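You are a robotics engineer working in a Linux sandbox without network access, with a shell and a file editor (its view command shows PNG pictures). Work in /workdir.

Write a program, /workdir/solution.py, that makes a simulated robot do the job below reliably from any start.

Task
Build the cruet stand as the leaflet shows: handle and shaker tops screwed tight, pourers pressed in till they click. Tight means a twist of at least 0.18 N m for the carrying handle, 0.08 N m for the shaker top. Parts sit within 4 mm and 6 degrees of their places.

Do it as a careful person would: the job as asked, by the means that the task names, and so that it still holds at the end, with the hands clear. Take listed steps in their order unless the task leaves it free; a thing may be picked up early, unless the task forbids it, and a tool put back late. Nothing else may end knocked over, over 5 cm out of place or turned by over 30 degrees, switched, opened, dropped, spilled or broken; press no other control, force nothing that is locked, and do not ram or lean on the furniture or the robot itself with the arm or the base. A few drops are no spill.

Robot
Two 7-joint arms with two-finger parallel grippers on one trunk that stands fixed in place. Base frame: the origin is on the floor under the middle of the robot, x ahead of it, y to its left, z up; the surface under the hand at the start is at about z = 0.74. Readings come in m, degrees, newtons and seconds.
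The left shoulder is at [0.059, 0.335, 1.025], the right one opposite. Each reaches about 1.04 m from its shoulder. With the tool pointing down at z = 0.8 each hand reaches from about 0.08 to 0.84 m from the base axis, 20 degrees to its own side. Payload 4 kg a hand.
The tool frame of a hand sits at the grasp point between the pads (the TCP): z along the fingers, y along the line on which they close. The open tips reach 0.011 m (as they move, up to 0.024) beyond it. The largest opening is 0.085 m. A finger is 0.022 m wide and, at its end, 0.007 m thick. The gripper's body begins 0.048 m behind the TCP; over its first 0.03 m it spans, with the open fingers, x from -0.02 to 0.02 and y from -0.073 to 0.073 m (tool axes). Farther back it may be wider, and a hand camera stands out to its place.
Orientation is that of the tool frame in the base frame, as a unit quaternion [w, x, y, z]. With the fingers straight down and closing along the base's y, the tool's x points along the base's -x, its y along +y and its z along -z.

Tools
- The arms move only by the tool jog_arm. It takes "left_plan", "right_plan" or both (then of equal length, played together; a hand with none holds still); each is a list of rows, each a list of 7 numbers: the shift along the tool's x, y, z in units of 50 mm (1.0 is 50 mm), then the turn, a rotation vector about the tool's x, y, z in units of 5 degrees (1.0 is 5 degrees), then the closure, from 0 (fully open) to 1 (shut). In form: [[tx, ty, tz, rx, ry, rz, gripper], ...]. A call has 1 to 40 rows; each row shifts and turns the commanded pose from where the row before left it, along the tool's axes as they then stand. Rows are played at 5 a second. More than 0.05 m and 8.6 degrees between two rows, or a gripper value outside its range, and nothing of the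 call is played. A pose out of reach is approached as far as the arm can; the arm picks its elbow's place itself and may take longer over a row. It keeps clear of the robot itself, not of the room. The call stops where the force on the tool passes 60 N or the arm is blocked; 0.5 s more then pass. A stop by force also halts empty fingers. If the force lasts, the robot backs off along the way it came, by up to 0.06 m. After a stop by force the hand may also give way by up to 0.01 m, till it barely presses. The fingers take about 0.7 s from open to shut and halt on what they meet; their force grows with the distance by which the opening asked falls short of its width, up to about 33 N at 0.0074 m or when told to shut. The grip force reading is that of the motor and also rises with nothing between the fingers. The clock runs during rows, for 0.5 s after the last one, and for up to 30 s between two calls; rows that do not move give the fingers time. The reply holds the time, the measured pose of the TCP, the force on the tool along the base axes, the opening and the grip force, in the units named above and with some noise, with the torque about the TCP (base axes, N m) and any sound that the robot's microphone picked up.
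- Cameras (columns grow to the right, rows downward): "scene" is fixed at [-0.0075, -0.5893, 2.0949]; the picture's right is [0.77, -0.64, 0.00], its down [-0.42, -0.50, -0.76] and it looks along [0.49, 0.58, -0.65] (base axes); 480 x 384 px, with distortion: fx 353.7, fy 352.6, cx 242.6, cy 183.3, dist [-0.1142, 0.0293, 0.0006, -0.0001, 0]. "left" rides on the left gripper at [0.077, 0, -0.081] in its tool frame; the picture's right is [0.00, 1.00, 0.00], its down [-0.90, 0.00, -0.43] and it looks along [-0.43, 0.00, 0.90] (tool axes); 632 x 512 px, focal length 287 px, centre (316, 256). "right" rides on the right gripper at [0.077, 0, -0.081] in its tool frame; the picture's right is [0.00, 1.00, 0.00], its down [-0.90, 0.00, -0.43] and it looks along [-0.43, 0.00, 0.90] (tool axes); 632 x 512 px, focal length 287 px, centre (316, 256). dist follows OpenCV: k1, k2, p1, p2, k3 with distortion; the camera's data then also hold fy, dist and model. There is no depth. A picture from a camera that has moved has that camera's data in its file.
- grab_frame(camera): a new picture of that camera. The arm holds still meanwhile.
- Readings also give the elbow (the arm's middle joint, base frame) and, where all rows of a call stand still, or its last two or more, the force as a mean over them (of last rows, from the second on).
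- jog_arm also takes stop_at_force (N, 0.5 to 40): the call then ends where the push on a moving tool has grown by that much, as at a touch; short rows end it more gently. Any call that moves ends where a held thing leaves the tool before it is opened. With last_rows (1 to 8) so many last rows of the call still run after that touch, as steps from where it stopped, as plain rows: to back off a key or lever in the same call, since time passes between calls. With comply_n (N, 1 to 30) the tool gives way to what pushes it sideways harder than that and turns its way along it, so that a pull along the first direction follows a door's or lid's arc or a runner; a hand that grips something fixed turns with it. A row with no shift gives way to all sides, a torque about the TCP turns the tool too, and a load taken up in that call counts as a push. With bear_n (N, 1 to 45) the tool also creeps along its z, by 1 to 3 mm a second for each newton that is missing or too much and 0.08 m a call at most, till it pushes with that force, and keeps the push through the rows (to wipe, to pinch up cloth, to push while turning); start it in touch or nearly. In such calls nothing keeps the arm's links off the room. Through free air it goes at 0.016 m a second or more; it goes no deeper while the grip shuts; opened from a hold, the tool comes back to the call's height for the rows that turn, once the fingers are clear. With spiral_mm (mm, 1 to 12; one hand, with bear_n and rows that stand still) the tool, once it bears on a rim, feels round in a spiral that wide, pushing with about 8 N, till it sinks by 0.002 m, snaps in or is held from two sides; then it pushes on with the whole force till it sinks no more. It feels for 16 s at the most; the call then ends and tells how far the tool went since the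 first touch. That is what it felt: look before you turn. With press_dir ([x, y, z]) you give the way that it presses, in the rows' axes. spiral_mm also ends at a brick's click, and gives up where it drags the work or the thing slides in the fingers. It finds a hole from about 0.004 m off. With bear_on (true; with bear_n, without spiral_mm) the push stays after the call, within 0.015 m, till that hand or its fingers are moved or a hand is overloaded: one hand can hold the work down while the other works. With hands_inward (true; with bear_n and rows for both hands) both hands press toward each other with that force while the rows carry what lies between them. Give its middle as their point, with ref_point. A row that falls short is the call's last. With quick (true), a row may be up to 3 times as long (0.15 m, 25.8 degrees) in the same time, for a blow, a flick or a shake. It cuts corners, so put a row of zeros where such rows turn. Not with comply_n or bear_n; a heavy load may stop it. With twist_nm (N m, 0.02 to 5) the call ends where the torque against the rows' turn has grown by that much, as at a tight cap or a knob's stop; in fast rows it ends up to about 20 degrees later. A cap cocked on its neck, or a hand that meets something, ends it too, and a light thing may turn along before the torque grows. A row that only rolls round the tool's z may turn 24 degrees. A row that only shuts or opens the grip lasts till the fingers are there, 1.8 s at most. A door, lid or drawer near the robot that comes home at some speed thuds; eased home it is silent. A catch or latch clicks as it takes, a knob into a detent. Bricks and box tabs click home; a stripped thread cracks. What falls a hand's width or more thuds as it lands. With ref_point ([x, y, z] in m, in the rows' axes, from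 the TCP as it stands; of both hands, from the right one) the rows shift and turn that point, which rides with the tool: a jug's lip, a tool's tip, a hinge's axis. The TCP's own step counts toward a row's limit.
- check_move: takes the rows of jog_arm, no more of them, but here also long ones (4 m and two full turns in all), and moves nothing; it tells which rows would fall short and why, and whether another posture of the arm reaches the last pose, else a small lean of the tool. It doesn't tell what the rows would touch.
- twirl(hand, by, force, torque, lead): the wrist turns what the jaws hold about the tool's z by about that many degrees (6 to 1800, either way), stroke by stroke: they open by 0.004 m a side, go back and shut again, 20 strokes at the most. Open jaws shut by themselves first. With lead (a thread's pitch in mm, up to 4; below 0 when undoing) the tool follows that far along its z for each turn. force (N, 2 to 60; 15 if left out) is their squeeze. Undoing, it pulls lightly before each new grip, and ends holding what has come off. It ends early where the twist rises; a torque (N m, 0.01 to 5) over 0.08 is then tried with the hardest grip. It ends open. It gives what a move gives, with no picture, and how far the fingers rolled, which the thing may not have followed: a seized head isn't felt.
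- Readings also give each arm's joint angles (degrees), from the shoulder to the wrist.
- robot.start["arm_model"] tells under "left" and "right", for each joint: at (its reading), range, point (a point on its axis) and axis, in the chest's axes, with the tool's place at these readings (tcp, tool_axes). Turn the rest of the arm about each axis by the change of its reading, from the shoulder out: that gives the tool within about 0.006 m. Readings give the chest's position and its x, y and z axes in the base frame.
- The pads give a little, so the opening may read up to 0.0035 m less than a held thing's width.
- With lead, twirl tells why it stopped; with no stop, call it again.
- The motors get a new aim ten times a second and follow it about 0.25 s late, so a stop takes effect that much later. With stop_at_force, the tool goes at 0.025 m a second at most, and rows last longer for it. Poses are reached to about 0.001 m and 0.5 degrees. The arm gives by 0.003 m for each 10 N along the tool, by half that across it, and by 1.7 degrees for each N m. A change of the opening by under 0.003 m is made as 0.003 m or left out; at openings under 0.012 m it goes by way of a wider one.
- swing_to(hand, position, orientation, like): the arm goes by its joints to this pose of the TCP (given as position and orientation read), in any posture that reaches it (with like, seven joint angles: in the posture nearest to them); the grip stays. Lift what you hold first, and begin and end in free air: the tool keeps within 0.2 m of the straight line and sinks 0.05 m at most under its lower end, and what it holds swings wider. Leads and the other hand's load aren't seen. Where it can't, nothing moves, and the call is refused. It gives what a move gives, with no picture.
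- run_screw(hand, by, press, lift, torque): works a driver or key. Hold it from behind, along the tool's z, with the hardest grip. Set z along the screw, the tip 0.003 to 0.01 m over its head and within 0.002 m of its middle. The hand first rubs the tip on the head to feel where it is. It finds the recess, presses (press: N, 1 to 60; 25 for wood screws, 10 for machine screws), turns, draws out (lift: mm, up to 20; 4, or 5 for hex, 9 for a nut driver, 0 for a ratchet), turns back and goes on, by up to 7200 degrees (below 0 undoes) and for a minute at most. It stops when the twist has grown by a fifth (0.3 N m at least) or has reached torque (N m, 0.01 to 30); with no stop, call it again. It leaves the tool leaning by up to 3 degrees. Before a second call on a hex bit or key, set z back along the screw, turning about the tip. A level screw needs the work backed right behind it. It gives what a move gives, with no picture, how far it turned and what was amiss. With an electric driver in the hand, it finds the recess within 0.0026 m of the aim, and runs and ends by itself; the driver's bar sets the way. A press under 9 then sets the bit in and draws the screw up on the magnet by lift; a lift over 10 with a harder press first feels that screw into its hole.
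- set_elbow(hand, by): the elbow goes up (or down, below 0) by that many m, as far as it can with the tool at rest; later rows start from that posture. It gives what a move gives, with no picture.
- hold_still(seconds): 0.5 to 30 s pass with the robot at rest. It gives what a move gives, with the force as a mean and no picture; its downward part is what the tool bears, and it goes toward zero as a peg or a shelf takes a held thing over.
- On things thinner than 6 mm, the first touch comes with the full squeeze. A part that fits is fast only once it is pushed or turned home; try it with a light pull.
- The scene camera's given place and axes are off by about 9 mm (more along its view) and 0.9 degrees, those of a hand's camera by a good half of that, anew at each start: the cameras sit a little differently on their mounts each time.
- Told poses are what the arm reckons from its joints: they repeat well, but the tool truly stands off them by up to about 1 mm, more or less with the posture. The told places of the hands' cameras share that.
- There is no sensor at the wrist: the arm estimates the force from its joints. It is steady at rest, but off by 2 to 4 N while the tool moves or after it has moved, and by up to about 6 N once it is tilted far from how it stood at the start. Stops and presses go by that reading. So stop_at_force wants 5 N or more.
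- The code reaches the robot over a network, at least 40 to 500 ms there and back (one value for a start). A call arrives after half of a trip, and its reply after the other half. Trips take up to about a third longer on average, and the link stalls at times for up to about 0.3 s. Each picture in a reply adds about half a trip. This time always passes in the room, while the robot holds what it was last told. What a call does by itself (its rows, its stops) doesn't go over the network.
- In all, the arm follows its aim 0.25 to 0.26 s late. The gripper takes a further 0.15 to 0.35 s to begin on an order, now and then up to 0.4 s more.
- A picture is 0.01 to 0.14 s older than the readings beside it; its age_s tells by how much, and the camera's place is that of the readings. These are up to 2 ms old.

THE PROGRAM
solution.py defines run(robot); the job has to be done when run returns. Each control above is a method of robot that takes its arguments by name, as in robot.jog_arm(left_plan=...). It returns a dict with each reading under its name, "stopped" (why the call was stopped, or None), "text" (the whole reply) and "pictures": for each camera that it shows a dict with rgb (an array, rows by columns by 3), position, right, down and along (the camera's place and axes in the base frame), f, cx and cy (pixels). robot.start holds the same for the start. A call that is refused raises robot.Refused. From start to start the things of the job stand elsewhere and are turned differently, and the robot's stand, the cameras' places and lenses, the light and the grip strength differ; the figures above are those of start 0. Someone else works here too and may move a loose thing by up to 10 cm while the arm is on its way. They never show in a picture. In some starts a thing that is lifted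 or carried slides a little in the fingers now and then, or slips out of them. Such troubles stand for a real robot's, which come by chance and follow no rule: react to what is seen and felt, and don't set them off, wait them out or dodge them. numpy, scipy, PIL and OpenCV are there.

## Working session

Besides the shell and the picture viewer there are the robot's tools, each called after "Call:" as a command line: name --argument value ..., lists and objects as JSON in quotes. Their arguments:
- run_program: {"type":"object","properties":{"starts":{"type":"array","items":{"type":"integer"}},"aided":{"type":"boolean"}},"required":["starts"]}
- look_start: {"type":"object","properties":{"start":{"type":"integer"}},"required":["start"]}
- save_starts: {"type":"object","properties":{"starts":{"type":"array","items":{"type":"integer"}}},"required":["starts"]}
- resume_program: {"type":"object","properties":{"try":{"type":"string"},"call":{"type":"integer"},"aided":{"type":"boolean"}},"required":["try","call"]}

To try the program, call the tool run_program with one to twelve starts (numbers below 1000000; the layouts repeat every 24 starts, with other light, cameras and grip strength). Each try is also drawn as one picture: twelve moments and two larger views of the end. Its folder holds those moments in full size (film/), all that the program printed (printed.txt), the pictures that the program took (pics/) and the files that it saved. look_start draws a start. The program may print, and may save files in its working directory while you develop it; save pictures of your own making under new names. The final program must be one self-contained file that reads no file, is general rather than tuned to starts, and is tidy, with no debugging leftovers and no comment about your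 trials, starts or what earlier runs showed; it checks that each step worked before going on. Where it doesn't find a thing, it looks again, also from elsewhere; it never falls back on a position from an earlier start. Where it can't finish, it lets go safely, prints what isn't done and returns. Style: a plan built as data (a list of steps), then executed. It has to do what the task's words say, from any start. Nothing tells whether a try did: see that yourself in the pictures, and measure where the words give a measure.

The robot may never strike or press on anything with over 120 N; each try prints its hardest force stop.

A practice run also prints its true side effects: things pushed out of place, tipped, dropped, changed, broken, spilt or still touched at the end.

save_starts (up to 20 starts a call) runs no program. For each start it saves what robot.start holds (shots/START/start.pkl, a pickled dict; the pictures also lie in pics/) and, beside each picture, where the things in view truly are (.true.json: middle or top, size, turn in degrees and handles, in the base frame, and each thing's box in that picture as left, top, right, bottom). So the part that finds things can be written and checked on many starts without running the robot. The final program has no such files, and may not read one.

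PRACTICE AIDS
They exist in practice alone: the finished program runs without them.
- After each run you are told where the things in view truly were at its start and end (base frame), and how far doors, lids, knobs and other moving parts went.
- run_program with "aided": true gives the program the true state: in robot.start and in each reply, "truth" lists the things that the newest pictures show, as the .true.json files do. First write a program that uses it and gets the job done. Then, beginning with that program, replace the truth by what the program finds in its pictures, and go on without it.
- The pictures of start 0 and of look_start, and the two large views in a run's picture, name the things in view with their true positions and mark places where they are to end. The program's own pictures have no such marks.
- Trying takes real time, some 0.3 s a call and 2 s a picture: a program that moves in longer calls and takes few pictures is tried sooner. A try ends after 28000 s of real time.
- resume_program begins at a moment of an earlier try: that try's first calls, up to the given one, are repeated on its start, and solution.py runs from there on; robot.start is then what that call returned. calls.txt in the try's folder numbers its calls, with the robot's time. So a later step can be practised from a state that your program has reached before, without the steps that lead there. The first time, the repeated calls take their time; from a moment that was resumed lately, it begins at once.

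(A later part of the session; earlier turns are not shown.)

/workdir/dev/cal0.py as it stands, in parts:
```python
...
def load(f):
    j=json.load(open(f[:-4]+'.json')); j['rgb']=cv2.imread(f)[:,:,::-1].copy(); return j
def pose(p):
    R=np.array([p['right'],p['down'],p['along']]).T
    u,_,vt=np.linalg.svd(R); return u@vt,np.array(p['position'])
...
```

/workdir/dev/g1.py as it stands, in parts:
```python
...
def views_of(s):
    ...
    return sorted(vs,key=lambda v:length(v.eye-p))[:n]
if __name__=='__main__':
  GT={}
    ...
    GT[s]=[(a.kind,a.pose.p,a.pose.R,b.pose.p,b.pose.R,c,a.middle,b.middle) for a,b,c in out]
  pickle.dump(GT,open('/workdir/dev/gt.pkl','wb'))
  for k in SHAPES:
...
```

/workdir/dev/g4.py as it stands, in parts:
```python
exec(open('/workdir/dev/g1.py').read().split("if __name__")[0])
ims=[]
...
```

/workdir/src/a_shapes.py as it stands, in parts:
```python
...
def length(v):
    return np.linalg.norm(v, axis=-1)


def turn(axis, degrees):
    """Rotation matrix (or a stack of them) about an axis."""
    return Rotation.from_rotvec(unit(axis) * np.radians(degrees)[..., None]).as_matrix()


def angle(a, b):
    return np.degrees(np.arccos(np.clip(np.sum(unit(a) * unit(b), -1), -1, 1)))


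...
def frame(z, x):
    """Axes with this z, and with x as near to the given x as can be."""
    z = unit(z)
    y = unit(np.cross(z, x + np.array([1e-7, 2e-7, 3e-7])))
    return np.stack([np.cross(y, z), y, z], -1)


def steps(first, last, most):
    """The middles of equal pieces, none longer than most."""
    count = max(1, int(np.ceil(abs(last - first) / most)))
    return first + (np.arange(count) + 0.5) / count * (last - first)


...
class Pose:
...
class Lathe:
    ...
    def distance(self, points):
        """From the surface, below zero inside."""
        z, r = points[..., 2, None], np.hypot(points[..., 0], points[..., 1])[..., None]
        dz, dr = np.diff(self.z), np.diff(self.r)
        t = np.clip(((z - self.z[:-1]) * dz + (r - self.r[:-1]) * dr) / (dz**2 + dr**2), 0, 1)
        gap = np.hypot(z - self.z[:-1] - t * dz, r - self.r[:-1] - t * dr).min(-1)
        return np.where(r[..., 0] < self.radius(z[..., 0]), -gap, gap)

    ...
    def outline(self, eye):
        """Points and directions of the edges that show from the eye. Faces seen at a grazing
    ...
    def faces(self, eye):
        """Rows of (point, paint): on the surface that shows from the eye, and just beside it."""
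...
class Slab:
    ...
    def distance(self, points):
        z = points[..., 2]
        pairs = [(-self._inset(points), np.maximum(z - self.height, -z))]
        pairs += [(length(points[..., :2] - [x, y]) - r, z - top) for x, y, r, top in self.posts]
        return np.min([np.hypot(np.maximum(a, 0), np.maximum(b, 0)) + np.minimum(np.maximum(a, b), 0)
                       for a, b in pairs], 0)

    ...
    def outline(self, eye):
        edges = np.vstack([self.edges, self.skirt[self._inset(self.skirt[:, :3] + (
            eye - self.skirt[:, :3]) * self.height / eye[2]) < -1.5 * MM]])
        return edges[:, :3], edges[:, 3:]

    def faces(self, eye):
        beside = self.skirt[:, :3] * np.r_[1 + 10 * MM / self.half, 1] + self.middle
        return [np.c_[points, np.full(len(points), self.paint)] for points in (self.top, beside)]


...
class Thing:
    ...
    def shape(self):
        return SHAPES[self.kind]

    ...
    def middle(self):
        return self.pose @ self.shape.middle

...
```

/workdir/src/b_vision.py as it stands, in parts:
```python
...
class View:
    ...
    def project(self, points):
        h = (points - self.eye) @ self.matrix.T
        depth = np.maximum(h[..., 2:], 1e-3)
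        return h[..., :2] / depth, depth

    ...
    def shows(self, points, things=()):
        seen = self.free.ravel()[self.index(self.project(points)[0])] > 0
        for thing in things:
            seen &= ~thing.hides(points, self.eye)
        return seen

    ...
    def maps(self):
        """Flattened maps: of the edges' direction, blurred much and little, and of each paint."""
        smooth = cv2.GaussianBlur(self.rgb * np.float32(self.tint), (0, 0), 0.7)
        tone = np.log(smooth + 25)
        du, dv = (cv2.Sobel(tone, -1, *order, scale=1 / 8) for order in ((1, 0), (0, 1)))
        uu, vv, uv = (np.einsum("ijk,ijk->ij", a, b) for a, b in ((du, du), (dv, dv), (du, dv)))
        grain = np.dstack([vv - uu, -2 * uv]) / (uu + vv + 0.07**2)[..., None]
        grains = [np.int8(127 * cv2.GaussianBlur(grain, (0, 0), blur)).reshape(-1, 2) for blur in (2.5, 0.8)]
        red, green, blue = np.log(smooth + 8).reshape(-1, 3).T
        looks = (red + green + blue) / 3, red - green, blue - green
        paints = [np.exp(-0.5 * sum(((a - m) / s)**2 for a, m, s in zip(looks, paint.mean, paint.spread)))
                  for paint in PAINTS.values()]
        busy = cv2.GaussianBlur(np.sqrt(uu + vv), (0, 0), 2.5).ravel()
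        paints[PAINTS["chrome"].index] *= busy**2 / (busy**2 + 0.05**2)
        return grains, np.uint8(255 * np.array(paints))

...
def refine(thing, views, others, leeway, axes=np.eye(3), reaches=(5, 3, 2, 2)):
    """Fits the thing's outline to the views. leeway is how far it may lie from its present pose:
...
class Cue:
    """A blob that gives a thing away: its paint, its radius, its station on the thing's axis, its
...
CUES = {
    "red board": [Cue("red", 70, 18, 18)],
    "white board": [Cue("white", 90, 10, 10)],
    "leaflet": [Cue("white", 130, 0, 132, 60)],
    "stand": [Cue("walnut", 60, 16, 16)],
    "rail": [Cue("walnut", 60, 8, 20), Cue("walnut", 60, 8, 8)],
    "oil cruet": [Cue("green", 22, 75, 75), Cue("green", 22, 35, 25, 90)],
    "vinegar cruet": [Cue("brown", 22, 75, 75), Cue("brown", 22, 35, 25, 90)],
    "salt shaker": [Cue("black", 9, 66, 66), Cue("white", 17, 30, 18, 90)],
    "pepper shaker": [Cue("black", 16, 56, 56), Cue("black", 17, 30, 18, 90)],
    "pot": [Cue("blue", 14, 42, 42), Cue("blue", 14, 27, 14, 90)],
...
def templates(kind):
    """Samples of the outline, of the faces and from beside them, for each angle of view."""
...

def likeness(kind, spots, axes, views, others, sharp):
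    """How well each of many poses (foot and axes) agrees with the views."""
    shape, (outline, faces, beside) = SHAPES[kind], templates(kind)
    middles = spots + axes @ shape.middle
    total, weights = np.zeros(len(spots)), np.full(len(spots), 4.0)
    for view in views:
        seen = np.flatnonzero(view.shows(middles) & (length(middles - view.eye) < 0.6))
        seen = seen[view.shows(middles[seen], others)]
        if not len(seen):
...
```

```bash
cd /workdir; python3 - <<'EOF'
s=open('src/b_vision.py').read()
a=s.index('def likeness(')
s=s[:a]+'''def sight(points, views, others):
    """For each view, how much it counts at each of the points."""
    ranges = np.array([length(points - view.eye) for view in views])
    weights = np.array([view.shows(points, others) for view in views]) * (ranges < 0.65) / ranges**2
    return weights * (weights >= np.sort(weights, 0)[-min(7, len(views))])


def agreement(kind, feet, axes, views, weights, sharp):
    """How well each of many poses agrees with the views: in its edges, in the paint of its faces,
    and in that paint not going on beside it."""
    shape, (outline, faces, beside) = SHAPES[kind], templates(kind)
    groups = np.repeat(np.eye(3, dtype=np.float32), [t.shape[1] for t in (outline, faces, beside)], 0)
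    total, counts = np.zeros((len(feet), 3)), np.tile(3 * groups.sum(0), (len(feet), 1))
    for view, weight in zip(views, weights):
        seen = np.flatnonzero(weight)
        if not len(seen):
            continue
        R, row = axes[seen], np.zeros(len(seen), int)
        if isinstance(shape, Lathe):
            ray = view.eye - feet[seen] - R @ shape.middle
            R, row = frame(R[..., 2], ray), np.minimum(angle(R[..., 2], ray) // 6, 29).astype(int)
        to_image = np.float32(view.matrix @ R).transpose(0, 2, 1)
        points = np.concatenate([outline[..., :3], faces[..., :3], beside[..., :3]], 1)[row] @ to_image
        points += np.float32((feet[seen] - view.eye) @ view.matrix.T)[:, None]
        pixels = points[..., :2] / np.maximum(points[..., 2:], 1e-3)
        index, count, (grains, paints) = view.index(pixels), outline.shape[1], view.maps
        tangents = outline[row, :, 3:] @ to_image
        u, v = np.moveaxis(tangents[..., :2] - pixels[:, :count] * tangents[..., 2:], -1, 0)
        grain = grains[sharp][index[:, :count]]
        edges = (grain[..., 0] * (u * u - v * v) + grain[..., 1] * (2 * u * v)) / (u * u + v * v + 1e-9)
        colours = paints[np.int32(np.c_[faces[..., 3], beside[..., 3]])[row], index[:, count:]]
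        free = view.free.ravel()[index] * np.float32(weight[seen, None])
        total[seen] += (np.c_[edges / 127, colours / np.float32(255)] * free) @ groups
        counts[seen] += free @ groups
    return total / counts


def floor_under(points, things):
    height = np.full(points.shape[:-1], TABLE)
    for thing in things:
        if thing.kind in ("red board", "white board", "stand", "rail"):
            local = (points[..., :2] - thing.pose.p[:2]) @ thing.pose.R[:2, :2]
            above = (abs(local) < thing.shape.half + 3 * MM).all(-1)
            height = np.where(above, np.maximum(height, thing.middle[2]), height)
    return height


def blobs(cue, area, views, others, count):
    """The places in the area (low and high corner) that look most like the cue."""
    cell = np.clip(cue.radius / 4, 2.5, 12) * MM
    grid = np.stack(np.meshgrid(*[steps(low, high, cell) for low, high in zip(*area)]), -1)
    grid = np.dstack([grid, floor_under(grid, others) + cue.above * MM]).astype(np.float32)
    total, weights = np.zeros(grid.shape[:2]), np.full(grid.shape[:2], 4.0)
    for view in views:
        pixels, depth = view.project(grid)
        index = view.index(pixels)
        weight = view.free.ravel()[index] / depth[..., 0]**2
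        total += weight * view.maps[1][PAINTS[cue.paint].index][index]
        weights += weight
    near, wide = (cv2.GaussianBlur(total / weights, (0, 0), k * cue.radius * MM / cell) for k in (0.5, 1.4))
    peaks = np.where(near - wide == cv2.dilate(near - wide, np.ones((5, 5))), near - wide, 0)
    spots = grid.reshape(-1, 3)[np.argsort(-peaks.ravel())[:8 * count]].astype(float)
    for thing in others:
        spots = spots[thing.distance(spots) > 0.4 * min(cue.radius, 15) * MM]
    return spots[:count]


def leeway_of(thing):
    if thing.kind == "leaflet":
        return 20, 20, 0.5, 0.2, 0.2, 5
    return (8, 8, 0.4, 0.05, 0.05, 5) if abs(thing.pose.z[2]) > 0.999 else (8, 8, 4, 5, 5, 8)


def climb(kind, cue, area, views, others):
    """From the cue's blobs, shifts and turns poses stepwise to where they agree best."""
    flat, lying = isinstance(SHAPES[kind], Slab), cue.tilt == 90
    seeds = blobs(cue, area, views, others, 3 if flat else 20)
    yaws = np.arange(-120, -50, 10) if kind == "leaflet" else np.arange(0, 360, 15 if flat or lying else 360)
    if not len(seeds):
        return []
    weights = np.repeat(sight(seeds, views, others), len(yaws), 1)
    spots = np.repeat(seeds, len(yaws), 0)
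    axes = np.tile(turn(UP, yaws) @ turn(X, cue.tilt), (len(seeds), 1, 1))
    moves = np.eye(5)[[0, 1] + [2, 3] * lying + [4] * (flat or lying)]
    moves = np.vstack([np.zeros(5), moves, -moves])
    stride, shares = (40, [1, 1, 1, 0.5, 0.5, 0.5]) if flat else (5, [0, 1, 1])
    for share in shares + ([0.25, 0.25, 0.12, 0.12, 0.06, 0.06] if flat else [0.6, 0.6, 0.4, 0.4, 0.25]):
        tried = moves * share if share else moves[:1]
        level = frame(UP, axes[..., 0])
        spots = (spots[:, None] + stride * MM * tried[:, :3] @ level.transpose(0, 2, 1)).reshape(-1, 3)
        axes = (turn(UP, 8 * tried[:, 4]) @ axes[:, None] @ turn(X, 8 * tried[:, 3])).reshape(-1, 3, 3)
        if not lying:
            spots[:, 2] = floor_under(spots, others) + cue.above * MM
        feet, sharp = spots - axes[..., 2] * cue.station * MM, int(0 < stride * share < 2.5)
        merit = agreement(kind, feet, axes, views, np.repeat(weights, len(tried), 1), sharp) @ [2 - 0.8 * sharp, 0.5, -0.3]
        merit = merit.reshape(-1, len(tried))
        alive = np.argsort(-merit.max(1))[:max(16, int(len(merit) * (0.75 if share else 0.3)))]
        chosen = alive * len(tried) + merit.argmax(1)[alive]
        spots, feet, axes, weights = spots[chosen], feet[chosen], axes[chosen], weights[:, alive]
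    found = []
    for foot, R, merit in zip(feet, axes, merit.max(1)[alive]):
        if all(length(foot - thing.pose.p) > 8 * MM for _, thing in found):
            found.append((merit, Thing(kind, Pose(foot, R))))
    return [thing for merit, thing in found[:4] if merit > 0.6 * found[0][0]]


def judge(thing, views, others):
    """Fits the thing to the views; returns it with a mark for how well they bear it out."""
    weights = sight(thing.middle[None], views, others)
    thing, confirmed = refine(thing, [v for v, w in zip(views, weights) if w], others, leeway_of(thing))
    return np.r_[agreement(thing.kind, thing.pose.p[None], thing.pose.R[None], views, weights, 1)[0], confirmed], thing

'''
open('src/b_vision.py','w').write(s)
EOF
cat > dev/g5.py <<'EOF'
exec(open('/workdir/dev/g1.py').read().split("if __name__")[0])
GT=pickle.load(open('/workdir/dev/gt.pkl','rb'))
ORDER=['red board','white board','leaflet','rail','stand','oil cruet','vinegar cruet','pot','pepper shaker','salt shaker','handle','top','pourer']
AREA=((.3,-.65),(1.05,.5))
def truth_things(s,T):
    G=[Thing(g[0],Pose(g[1],g[2])) for g in GT[s]]
    for t in T:
        if t['kind']=='leaflet':
            P=Pose(np.r_[t['centre'][:2],TABLE],turn(UP,t['yaw'])); G.append(Thing('leaflet',P@Pose(np.array([0,-.0965+.076,.132]),turn(X,60))))
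    return G
def err(th,G):
    k=th.kind
    e=[(length(g.middle-th.middle)*1e3,angle(g.pose.z,th.pose.z) if isinstance(th.shape,Lathe) else angle(g.pose.R[:,0],th.pose.R[:,0]),i) for i,g in enumerate(G) if g.kind==k]
    d,a,i=min(e) if e else (0,0,-1)
    return d,(min(a,180-a) if 'board' in k else a),i
if __name__=='__main__':
  res=[]
  for s in map(int,sys.argv[2:]):
    views,T=views_of(s); G=truth_things(s,T)
    for n,k in enumerate(ORDER):
        things=[g for g in G if ORDER.index(g.kind)<n]; got=set()
        for ci,cue in enumerate(CUES[k]):
            t1=time.time()
            for th in climb(k,cue,AREA,views,things):
                f,th=judge(th,views,things); d,a,i=err(th,G); ok=d<(15 if k=='leaflet' else 5) and a<6
                res.append((s,k,ci,f,ok,d,a,th.middle,time.time()-t1,i))
                if ok: got.add(i)
        for i,g in enumerate(G):
            if g.kind==k and i not in got: print(s,k,'MISSED',g.middle.round(3),'lying' if g.pose.z[2]<.9 else '',[(round(r[5]),round(r[6])) for r in res if r[:2]==(s,k) and r[9]==i and r[5]<30][:3],flush=True)
  pickle.dump(res,open(f'/tmp/res{sys.argv[1]}.pkl','wb'))
EOF
cat > dev/g6.py <<'EOF'
import pickle,numpy as np
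np.set_printoptions(precision=2,suppress=True,linewidth=200)
r=pickle.load(open('/tmp/resa.pkl','rb'))+pickle.load(open('/tmp/resb.pkl','rb'))
W=np.array([1.2,.5,-.3,1.0])
for k,c in dict.fromkeys(x[1:3] for x in r):
    a=np.array([x[3] for x in r if x[1:3]==(k,c) and x[4]]).reshape(-1,4); b=np.array([x[3] for x in r if x[1:3]==(k,c) and not x[4] and x[5]>15]).reshape(-1,4); n=np.array([x[3] for x in r if x[1:3]==(k,c) and not x[4] and x[5]<=15]).reshape(-1,4)
    print(f'{k:13s}',c,'T %2d'%len(a),np.median(a,0) if len(a) else '','%.2f/%.2f'%((a@W).min(),np.median(a@W)) if len(a) else '','F',b[np.argmax(b@W)] if len(b) else '','%.2f'%(b@W).max() if len(b) else '','near %.2f'%(n@W).max() if len(n) else '','t%.1f'%np.mean([x[8] for x in r if x[1:3]==(k,c)]))
EOF
cat > dev/g5.sh <<'EOF'
export OMP_NUM_THREADS=1 OPENBLAS_NUM_THREADS=1
python3 dev/g5.py a $(seq 0 11) & python3 dev/g5.py b $(seq 12 23); wait
python3 dev/g6.py
EOF
time bash dev/g5.sh 2>&1 | tail -70
```

```text
Traceback (most recent call last):
  File "/workdir/dev/g5.py", line 24, in <module>
    for th in climb(k,cue,AREA,views,things):
              ~~~~~^^^^^^^^^^^^^^^^^^^^^^^^^
  File "/workdir/dev/all.py", line 543, in climb
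    level = frame(UP, axes[..., 0])
  File "/workdir/dev/all.py", line 53, in frame
    return np.stack([np.cross(y, z), y, z], -1)
           ~~~~~~~~^^^^^^^^^^^^^^^^^^^^^^^^^^^^
ValueError: all input arrays must have the same shape
Traceback (most recent call last):
  File "/workdir/dev/g5.py", line 24, in <module>
    for th in climb(k,cue,AREA,views,things):
              ~~~~~^^^^^^^^^^^^^^^^^^^^^^^^^
  File "/workdir/dev/all.py", line 543, in climb
    level = frame(UP, axes[..., 0])
  File "/workdir/dev/all.py", line 53, in frame
    return np.stack([np.cross(y, z), y, z], -1)
           ~~~~~~~~^^^^^^^^^^^^^^^^^^^^^^^^^^^^
ValueError: all input arrays must have the same shape
Traceback (most recent call last):
  File "/workdir/dev/g6.py", line 6, in <module>
    a=np.array([x[3] for x in r if x[1:3]==(k,c) and x[4]]).reshape(-1,4); b=np.array([x[3] for x in r if x[1:3]==(k,c) and not x[4] and x[5]>15]).reshape(-1,4); n=np.array([x[3] for x in r if x[1:3]==(k,c) and not x[4] and x[5]<=15]).reshape(-1,4)
                                                                                                                                                                    ~~~~~~~~~~~~~~~~~~~~~~~~~~~~~~~~~~~~~~~~~~~~~~~~~~~~~~~~~~~~~~~~~~~~~~~~~~~~~~^^^^^^
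ValueError: cannot reshape array of size 1 into shape (4)
real	0m1.693s
user	0m2.695s
sys	0m0.348s
```

```bash
cd /workdir; sed -i 's/return np.stack(\[np.cross(y, z), y, z\], -1)/return np.stack(np.broadcast_arrays(np.cross(y, z), y, z), -1)/' src/a_shapes.py; time bash dev/g5.sh 2>&1 | tail -70
```

```text
0 leaflet MISSED [0.934 0.05  0.874] lying []
12 leaflet MISSED [0.948 0.052 0.874] lying []
12 oil cruet MISSED [ 0.895 -0.348  0.762] lying [(20, 13), (26, 29), (7, 166)]
0 top MISSED [ 0.605 -0.125  0.758]  []
1 leaflet MISSED [ 0.83  -0.073  0.874] lying []
2 leaflet MISSED [0.899 0.084 0.874] lying []
15 oil cruet MISSED [ 0.797 -0.274  0.762] lying [(6, 8), (19, 6)]
3 salt shaker MISSED [ 0.672 -0.342  0.756] lying [(9, 5), (1, 174)]
4 pepper shaker MISSED [ 0.662 -0.214  0.756] lying []
16 top MISSED [ 0.541 -0.308  0.758]  [(8, 0), (4, 180)]
5 leaflet MISSED [ 0.88  -0.022  0.874] lying [(26, 0)]
17 leaflet MISSED [0.836 0.051 0.874] lying [(22, 6)]
5 vinegar cruet MISSED [ 0.673 -0.13   0.779] lying [(2, 169), (5, 163), (11, 21)]
5 top MISSED [ 0.575 -0.26   0.758]  [(8, 0), (5, 180)]
5 top MISSED [ 0.567 -0.205  0.758]  []
17 top MISSED [ 0.514 -0.21   0.758]  []
6 leaflet MISSED [ 0.946 -0.03   0.874] lying []
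18 leaflet MISSED [0.891 0.148 0.874] lying []
6 salt shaker MISSED [ 0.598 -0.17   0.765] lying [(9, 179), (4, 23), (2, 167)]
18 top MISSED [ 0.557 -0.12   0.758]  []
7 leaflet MISSED [ 0.85  -0.033  0.874] lying []
7 top MISSED [ 0.537 -0.279  0.758]  []
8 leaflet MISSED [0.846 0.097 0.874] lying []
8 salt shaker MISSED [ 0.71  -0.399  0.756] lying []
9 leaflet MISSED [0.891 0.117 0.874] lying []
21 leaflet MISSED [0.88  0.004 0.874] lying []
9 top MISSED [ 0.658 -0.35   0.758]  [(9, 0), (1, 180)]
21 top MISSED [ 0.567 -0.159  0.758]  []
22 leaflet MISSED [0.946 0.171 0.874] lying []
11 red board MISSED [0.644 0.235 0.758]  [(16, 11)]
11 rail MISSED [0.589 0.234 0.778]  [(1, 180), (6, 6), (12, 1)]
23 leaflet MISSED [0.891 0.11  0.874] lying []
23 top MISSED [ 0.604 -0.188  0.758]  []
23 top MISSED [ 0.575 -0.24   0.758]  [(10, 0), (1, 180)]
red board     0 T 23 [0.53 0.48 0.   0.56] 1.26/1.43 F [0.43 0.45 0.04 0.47] 1.20 near 1.10 t0.7
white board   0 T 25 [0.66 0.62 0.04 0.62] 1.54/1.73 F [0.44 0.71 0.14 0.44] 1.29  t0.2
leaflet       0 T 11 [0.45 0.41 0.   0.75] 0.71/1.39 F [0.51 0.49 0.   0.61] 1.47  t0.1
rail          0 T 23 [0.66 0.67 0.06 0.7 ] 1.56/1.81 F [0.12 0.54 0.07 0.2 ] 0.59 near 0.90 t0.2
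rail          1 T  0   F [0.18 0.71 0.06 0.27] 0.82 near 1.08 t0.3
stand         0 T 24 [0.49 0.61 0.05 0.49] 1.18/1.36 F [0.24 0.64 0.14 0.28] 0.85 near 0.67 t0.2
oil cruet     0 T 13 [0.48 0.64 0.03 0.55] 1.19/1.42 F [0.12 0.39 0.07 0.24] 0.55  t0.2
oil cruet     1 T 11 [0.44 0.54 0.   0.58] 1.15/1.39 F [0.28 0.57 0.   0.4 ] 1.01 near 0.96 t0.4
vinegar cruet 0 T 19 [0.47 0.55 0.03 0.52] 1.19/1.36 F [0.1  0.41 0.06 0.28] 0.58  t0.2
vinegar cruet 1 T  4 [0.42 0.48 0.03 0.54] 1.17/1.26 F [0.25 0.42 0.03 0.42] 0.92 near 1.04 t0.5
pot           0 T 24 [0.59 0.6  0.04 0.52] 1.27/1.49 F [0.55 0.05 0.04 0.49] 1.16  t0.2
pot           1 T  0   F [0.45 0.13 0.03 0.53] 1.13  t0.3
pepper shaker 0 T 21 [0.53 0.56 0.09 0.53] 1.24/1.41 F [0.44 0.12 0.04 0.54] 1.11  t0.2
pepper shaker 1 T  2 [0.35 0.59 0.23 0.55] 1.18/1.19 F [0.41 0.58 0.32 0.51] 1.20 near 1.16 t0.3
salt shaker   0 T 15 [0.42 0.56 0.44 0.48] 0.86/1.10 F [0.14 0.07 0.01 0.47] 0.67  t0.2
salt shaker   1 T  6 [0.55 0.77 0.07 0.6 ] 1.56/1.62 F [0.34 0.75 0.36 0.39] 1.07 near 1.56 t0.4
handle        0 T  3 [0.47 0.47 0.05 0.53] 1.21/1.34 F [0.21 0.41 0.22 0.26] 0.65  t0.3
handle        1 T 28 [0.4  0.58 0.04 0.51] 0.92/1.25 F [0.22 0.4  0.13 0.37] 0.80 near 1.08 t0.5
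handle        2 T 23 [0.41 0.57 0.04 0.5 ] 1.01/1.26 F [0.22 0.36 0.2  0.34] 0.72 near 0.65 t0.4
top           0 T 37 [0.42 0.55 0.46 0.59] 0.68/1.20 F [0.18 0.57 0.38 0.35] 0.74 near 0.79 t0.3
top           1 T  0   F [0.18 0.57 0.36 0.39] 0.78 near 1.09 t0.3
top           2 T  0   F [0.26 0.44 0.22 0.42] 0.89 near 0.93 t0.4
pourer        0 T 29 [0.4  0.44 0.1  0.6 ] 1.09/1.27 F [0.07 0.38 0.09 0.35] 0.60 near 0.57 t0.3
pourer        1 T  0   F [0.24 0.46 0.47 0.37] 0.75 near 0.93 t0.4
pourer        2 T 18 [0.28 0.55 0.21 0.54] 1.02/1.09 F [0.23 0.36 0.33 0.51] 0.87 near 1.07 t0.5
pourer        3 T 17 [0.28 0.55 0.11 0.53] 1.02/1.09 F [0.22 0.53 0.26 0.34] 0.79 near 1.19 t0.5
real	1m54.250s
user	3m43.960s
sys	0m0.769s
```

```bash
cd /workdir; python3 - <<'EOF'
s=open('src/b_vision.py').read()
a=s.index('def sight('); b=s.index('def agreement(')
s=s[:a]+'''def sight(kind, points, views, others):
    """For each view, how much it counts for things of this kind at these points."""
    ranges = np.array([length(points - view.eye) for view in views])
    if isinstance(SHAPES[kind], Slab):
        return (ranges < 0.55) / ranges**2
    weights = np.array([view.shows(points, others) for view in views]) * (ranges < 0.65) / ranges**2
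    return weights * (weights >= np.sort(weights, 0)[-min(7, len(views))])


'''+s[b:]
a=s.index('def blobs(')
s=s[:a]+'''def blobs(cue, area, views, others, count, peaks_only):
    """The places in the area (low and high corner) that look most like the cue."""
    cell = np.clip(cue.radius / 3, 3, 20) * MM
    grid = np.stack(np.meshgrid(*[steps(low, high, cell) for low, high in zip(*area)]), -1)
    grid = np.dstack([grid, floor_under(grid, others) + cue.above * MM])
    total, weights = np.zeros(grid.shape[:2]), np.full(grid.shape[:2], 4.0)
    for view in views:
        pixels, depth = view.project(grid)
        index = view.index(pixels)
        weight = view.free.ravel()[index] / depth[..., 0]**2
        total += weight * view.maps[1][PAINTS[cue.paint].index][index]
        weights += weight
    near, wide = (cv2.GaussianBlur(total / weights, (0, 0), k * cue.radius * MM / cell) for k in (0.5, 1.4))
    merit = near - wide * (1 if peaks_only else 0.3)
    if peaks_only:
        merit *= merit == cv2.dilate(merit, np.ones((3, 3)))
    spots = grid.reshape(-1, 3)[np.argsort(-merit.ravel())[:3 * count]]
    for thing in others:
        spots = spots[thing.distance(spots) > 0.3 * min(cue.radius, 15) * MM]
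    return spots[:count]


def leeway_of(thing):
    if thing.kind == "leaflet":
        return 20, 20, 0.5, 0.2, 0.2, 5
    return (8, 8, 0.4, 0.05, 0.05, 5) if abs(thing.pose.z[2]) > 0.999 else (8, 8, 4, 5, 5, 8)


def climb(kind, cue, spots, axes, weights, views, others):
    """Shifts and turns poses stepwise about the cue's spot to where they agree best with the views,
    dropping the poorer ones on the way. Returns the best few that differ."""
    flat, lying = isinstance(SHAPES[kind], Slab), cue.tilt == 90
    moves = np.eye(5)[[0, 1] + [2, 3] * lying + [4] * (flat or lying)]
    for share in (0, 1, 1, 0.6, 0.6, 0.4, 0.4, 0.25) + flat * (0.12, 0.12):
        tried = np.vstack([np.zeros(5), moves, -moves])[:None if share else 1] * share
        stride = (16 if flat else 5) * MM
        spots = (spots[:, None] + stride * tried[:, :3] @ frame(UP, axes[..., 0]).transpose(0, 2, 1)).reshape(-1, 3)
        axes = (turn(UP, 8 * tried[:, 4]) @ axes[:, None] @ turn(X, 8 * tried[:, 3])).reshape(-1, 3, 3)
        if not lying:
            spots[:, 2] = floor_under(spots, others) + cue.above * MM
        feet, sharp = spots - axes[..., 2] * cue.station * MM, int(0 < stride * share < 2.5 * MM)
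        marks = agreement(kind, feet, axes, views, np.repeat(weights, len(tried), 1), sharp)
        merit = (marks @ [2 - 0.8 * sharp, 0.5, -0.3]).reshape(-1, len(tried))
        alive = np.argsort(-merit.max(1))[:max(16, int(0.75 * len(merit))) if share else 150]
        chosen = alive * len(tried) + merit.argmax(1)[alive]
        spots, feet, axes, weights = spots[chosen], feet[chosen], axes[chosen], weights[:, alive]
    found, merit = [], merit.max(1)[alive]
    for i in np.flatnonzero(merit >= merit[0] - 0.25):
        if all(length(feet[i] - thing.pose.p) > 6 * MM for thing in found):
            found.append(Thing(kind, Pose(feet[i], axes[i])))
    return found[:4]


def shake_up(thing, views, others):
    """Tries a lying thing end for end, and slid along and tipped."""
    cue = Cue("", 0, thing.shape.height / 2 / MM, 0, 90)
    level = frame(thing.pose.z, np.cross(UP, thing.pose.z))
    variants = [(thing.middle + slide * thing.pose.z + lift * UP, level @ turn(X, tip) @ turn(Y, flip))
                for slide in steps(-15 * MM, 15 * MM, 6 * MM) for lift in (0, 6 * MM)
                for tip in (-14, 0, 14) for flip in (0, 180)]
    spots, axes = map(np.array, zip(*variants))
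    weights = np.repeat(sight(thing.kind, thing.middle[None], views, others), len(spots), 1)
    return climb(thing.kind, cue, spots, axes, weights, views, others)[:2]


def candidates(kind, cue, area, views, others):
    flat, lying = isinstance(SHAPES[kind], Slab), cue.tilt == 90
    yaws = steps(-120, -60, 10) if kind == "leaflet" else steps(0, 360, 12 if flat or lying else 360)
    seeds = blobs(cue, area, views, others, 40 if lying else 4000 // len(yaws), peaks_only=lying)
    if not len(seeds):
        return []
    axes = np.tile(turn(UP, yaws) @ turn(X, cue.tilt), (len(seeds), 1, 1))
    weights = np.repeat(sight(kind, seeds, views, others), len(yaws), 1)
    found = climb(kind, cue, np.repeat(seeds, len(yaws), 0), axes, weights, views, others)
    if lying:
        apart = [a for i, a in enumerate(found) if all(length(a.middle - b.middle) > 0.03 for b in found[:i])]
        found = [variant for thing in apart[:2] for variant in shake_up(thing, views, others)]
    return found


def judge(thing, views, others):
    """Fits the thing to the views; returns it with a mark for how well they bear it out."""
    weights = sight(thing.kind, thing.middle[None], views, others)
    thing, confirmed = refine(thing, [v for v, w in zip(views, weights) if w], others, leeway_of(thing))
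    return np.r_[agreement(thing.kind, thing.pose.p[None], thing.pose.R[None], views, weights, 1)[0], confirmed], thing

'''
s=s.replace("""        smooth = cv2.GaussianBlur(self.rgb * np.float32(self.tint), (0, 0), 0.7)
""","""        zoom = np.clip(0.3 / (self.eye[2] - TABLE), 1, 2)
        smooth = cv2.GaussianBlur(self.rgb * np.float32(self.tint), (0, 0), 0.7 * zoom)
""").replace("scale=1 / 8)","scale=zoom / 8)").replace("(0, 0), blur)).reshape","(0, 0), blur * zoom)).reshape").replace("(0, 0), 2.5).ravel()","(0, 0), 2.5 * zoom).ravel()")
open('src/b_vision.py','w').write(s)
EOF
sed -i 's/for th in climb(k,cue/for th in candidates(k,cue/' dev/g5.py; time bash dev/g5.sh 2>&1 | tail -70
```

```text
12 top MISSED [ 0.649 -0.166  0.758]  [(3, 180)]
1 top MISSED [ 0.658 -0.392  0.758]  [(2, 180)]
2 pepper shaker MISSED [ 0.639 -0.119  0.756] lying [(23, 90), (9, 173)]
2 salt shaker MISSED [ 0.624 -0.337  0.783]  []
14 top MISSED [ 0.556 -0.22   0.758]  []
4 pepper shaker MISSED [ 0.662 -0.214  0.756] lying [(29, 90)]
16 salt shaker MISSED [ 0.6   -0.315  0.783]  []
4 salt shaker MISSED [ 0.633 -0.439  0.783]  []
4 top MISSED [ 0.6   -0.359  0.758]  []
16 top MISSED [ 0.541 -0.308  0.758]  []
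5 salt shaker MISSED [ 0.65  -0.365  0.783]  []
17 top MISSED [ 0.514 -0.21   0.758]  []
19 top MISSED [ 0.653 -0.128  0.758]  [(6, 180)]
8 salt shaker MISSED [ 0.71  -0.399  0.756] lying []
21 salt shaker MISSED [ 0.636 -0.345  0.783]  []
21 top MISSED [ 0.567 -0.159  0.758]  [(1, 180)]
10 pepper shaker MISSED [ 0.703 -0.118  0.762] lying []
red board     0 T 24 [0.53 0.48 0.01 0.56] 1.24/1.43 F    t1.0
white board   0 T 24 [0.67 0.63 0.04 0.6 ] 1.53/1.70 F [0.4  0.65 0.04 0.42] 1.22  t0.4
leaflet       0 T 24 [0.67 0.46 0.01 0.66] 1.50/1.71 F    t0.5
rail          0 T 24 [0.66 0.67 0.06 0.69] 1.58/1.79 F    t0.6
rail          1 T  0   F [0.18 0.61 0.01 0.31] 0.83 near 1.06 t0.7
stand         0 T 24 [0.5  0.57 0.06 0.49] 1.17/1.36 F    t0.6
oil cruet     0 T 14 [0.49 0.64 0.03 0.54] 1.19/1.42 F [0.14 0.53 0.   0.3 ] 0.73  t0.4
oil cruet     1 T 17 [0.47 0.57 0.   0.58] 1.20/1.39 F [0.49 0.55 0.14 0.42] 1.25 near 0.66 t0.5
vinegar cruet 0 T 19 [0.47 0.55 0.03 0.52] 1.19/1.36 F [0.15 0.42 0.06 0.28] 0.65 near 0.95 t0.5
vinegar cruet 1 T  8 [0.45 0.5  0.03 0.58] 1.11/1.37 F [0.42 0.64 0.23 0.32] 1.08 near 0.53 t0.6
pot           0 T 24 [0.59 0.6  0.04 0.52] 1.27/1.49 F [0.51 0.06 0.06 0.48] 1.10  t0.5
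pot           1 T  0   F [0.44 0.13 0.04 0.55] 1.13  t0.4
pepper shaker 0 T 21 [0.54 0.56 0.09 0.53] 1.26/1.41 F [0.39 0.15 0.04 0.51] 1.05  t0.5
pepper shaker 1 T  0   F [0.41 0.58 0.32 0.51] 1.19 near 1.18 t0.3
salt shaker   0 T 10 [0.42 0.57 0.44 0.49] 0.95/1.17 F [0.1  0.15 0.09 0.42] 0.59  t0.5
salt shaker   1 T  9 [0.54 0.77 0.07 0.6 ] 1.52/1.62 F [0.31 0.73 0.2  0.39] 1.07 near 1.53 t0.4
handle        0 T  3 [0.47 0.47 0.05 0.53] 1.18/1.34 F [0.21 0.41 0.22 0.26] 0.65  t0.7
handle        1 T 27 [0.39 0.56 0.04 0.49] 1.06/1.24 F [0.23 0.34 0.19 0.29] 0.68  t0.5
handle        2 T 25 [0.41 0.58 0.04 0.5 ] 1.07/1.26 F [0.2  0.4  0.07 0.39] 0.81 near 1.04 t0.5
top           0 T 40 [0.42 0.55 0.47 0.59] 1.04/1.21 F    t0.6
top           1 T  0   F   near 1.09 t0.6
top           2 T  0   F [0.43 0.41 0.05 0.46] 1.17 near 1.07 t0.5
pourer        0 T 29 [0.4  0.44 0.1  0.6 ] 1.09/1.27 F [0.18 0.26 0.28 0.41] 0.67 near 0.55 t0.7
pourer        1 T  0   F [0.18 0.58 0.2  0.36] 0.80 near 0.88 t0.7
pourer        2 T 22 [0.28 0.55 0.16 0.54] 0.99/1.08 F [0.23 0.37 0.33 0.51] 0.86 near 1.19 t0.6
pourer        3 T 20 [0.27 0.54 0.16 0.54] 0.97/1.08 F [0.16 0.53 0.44 0.55] 0.88 near 1.11 t0.5
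real	3m5.329s
user	6m3.678s
sys	0m0.632s
```

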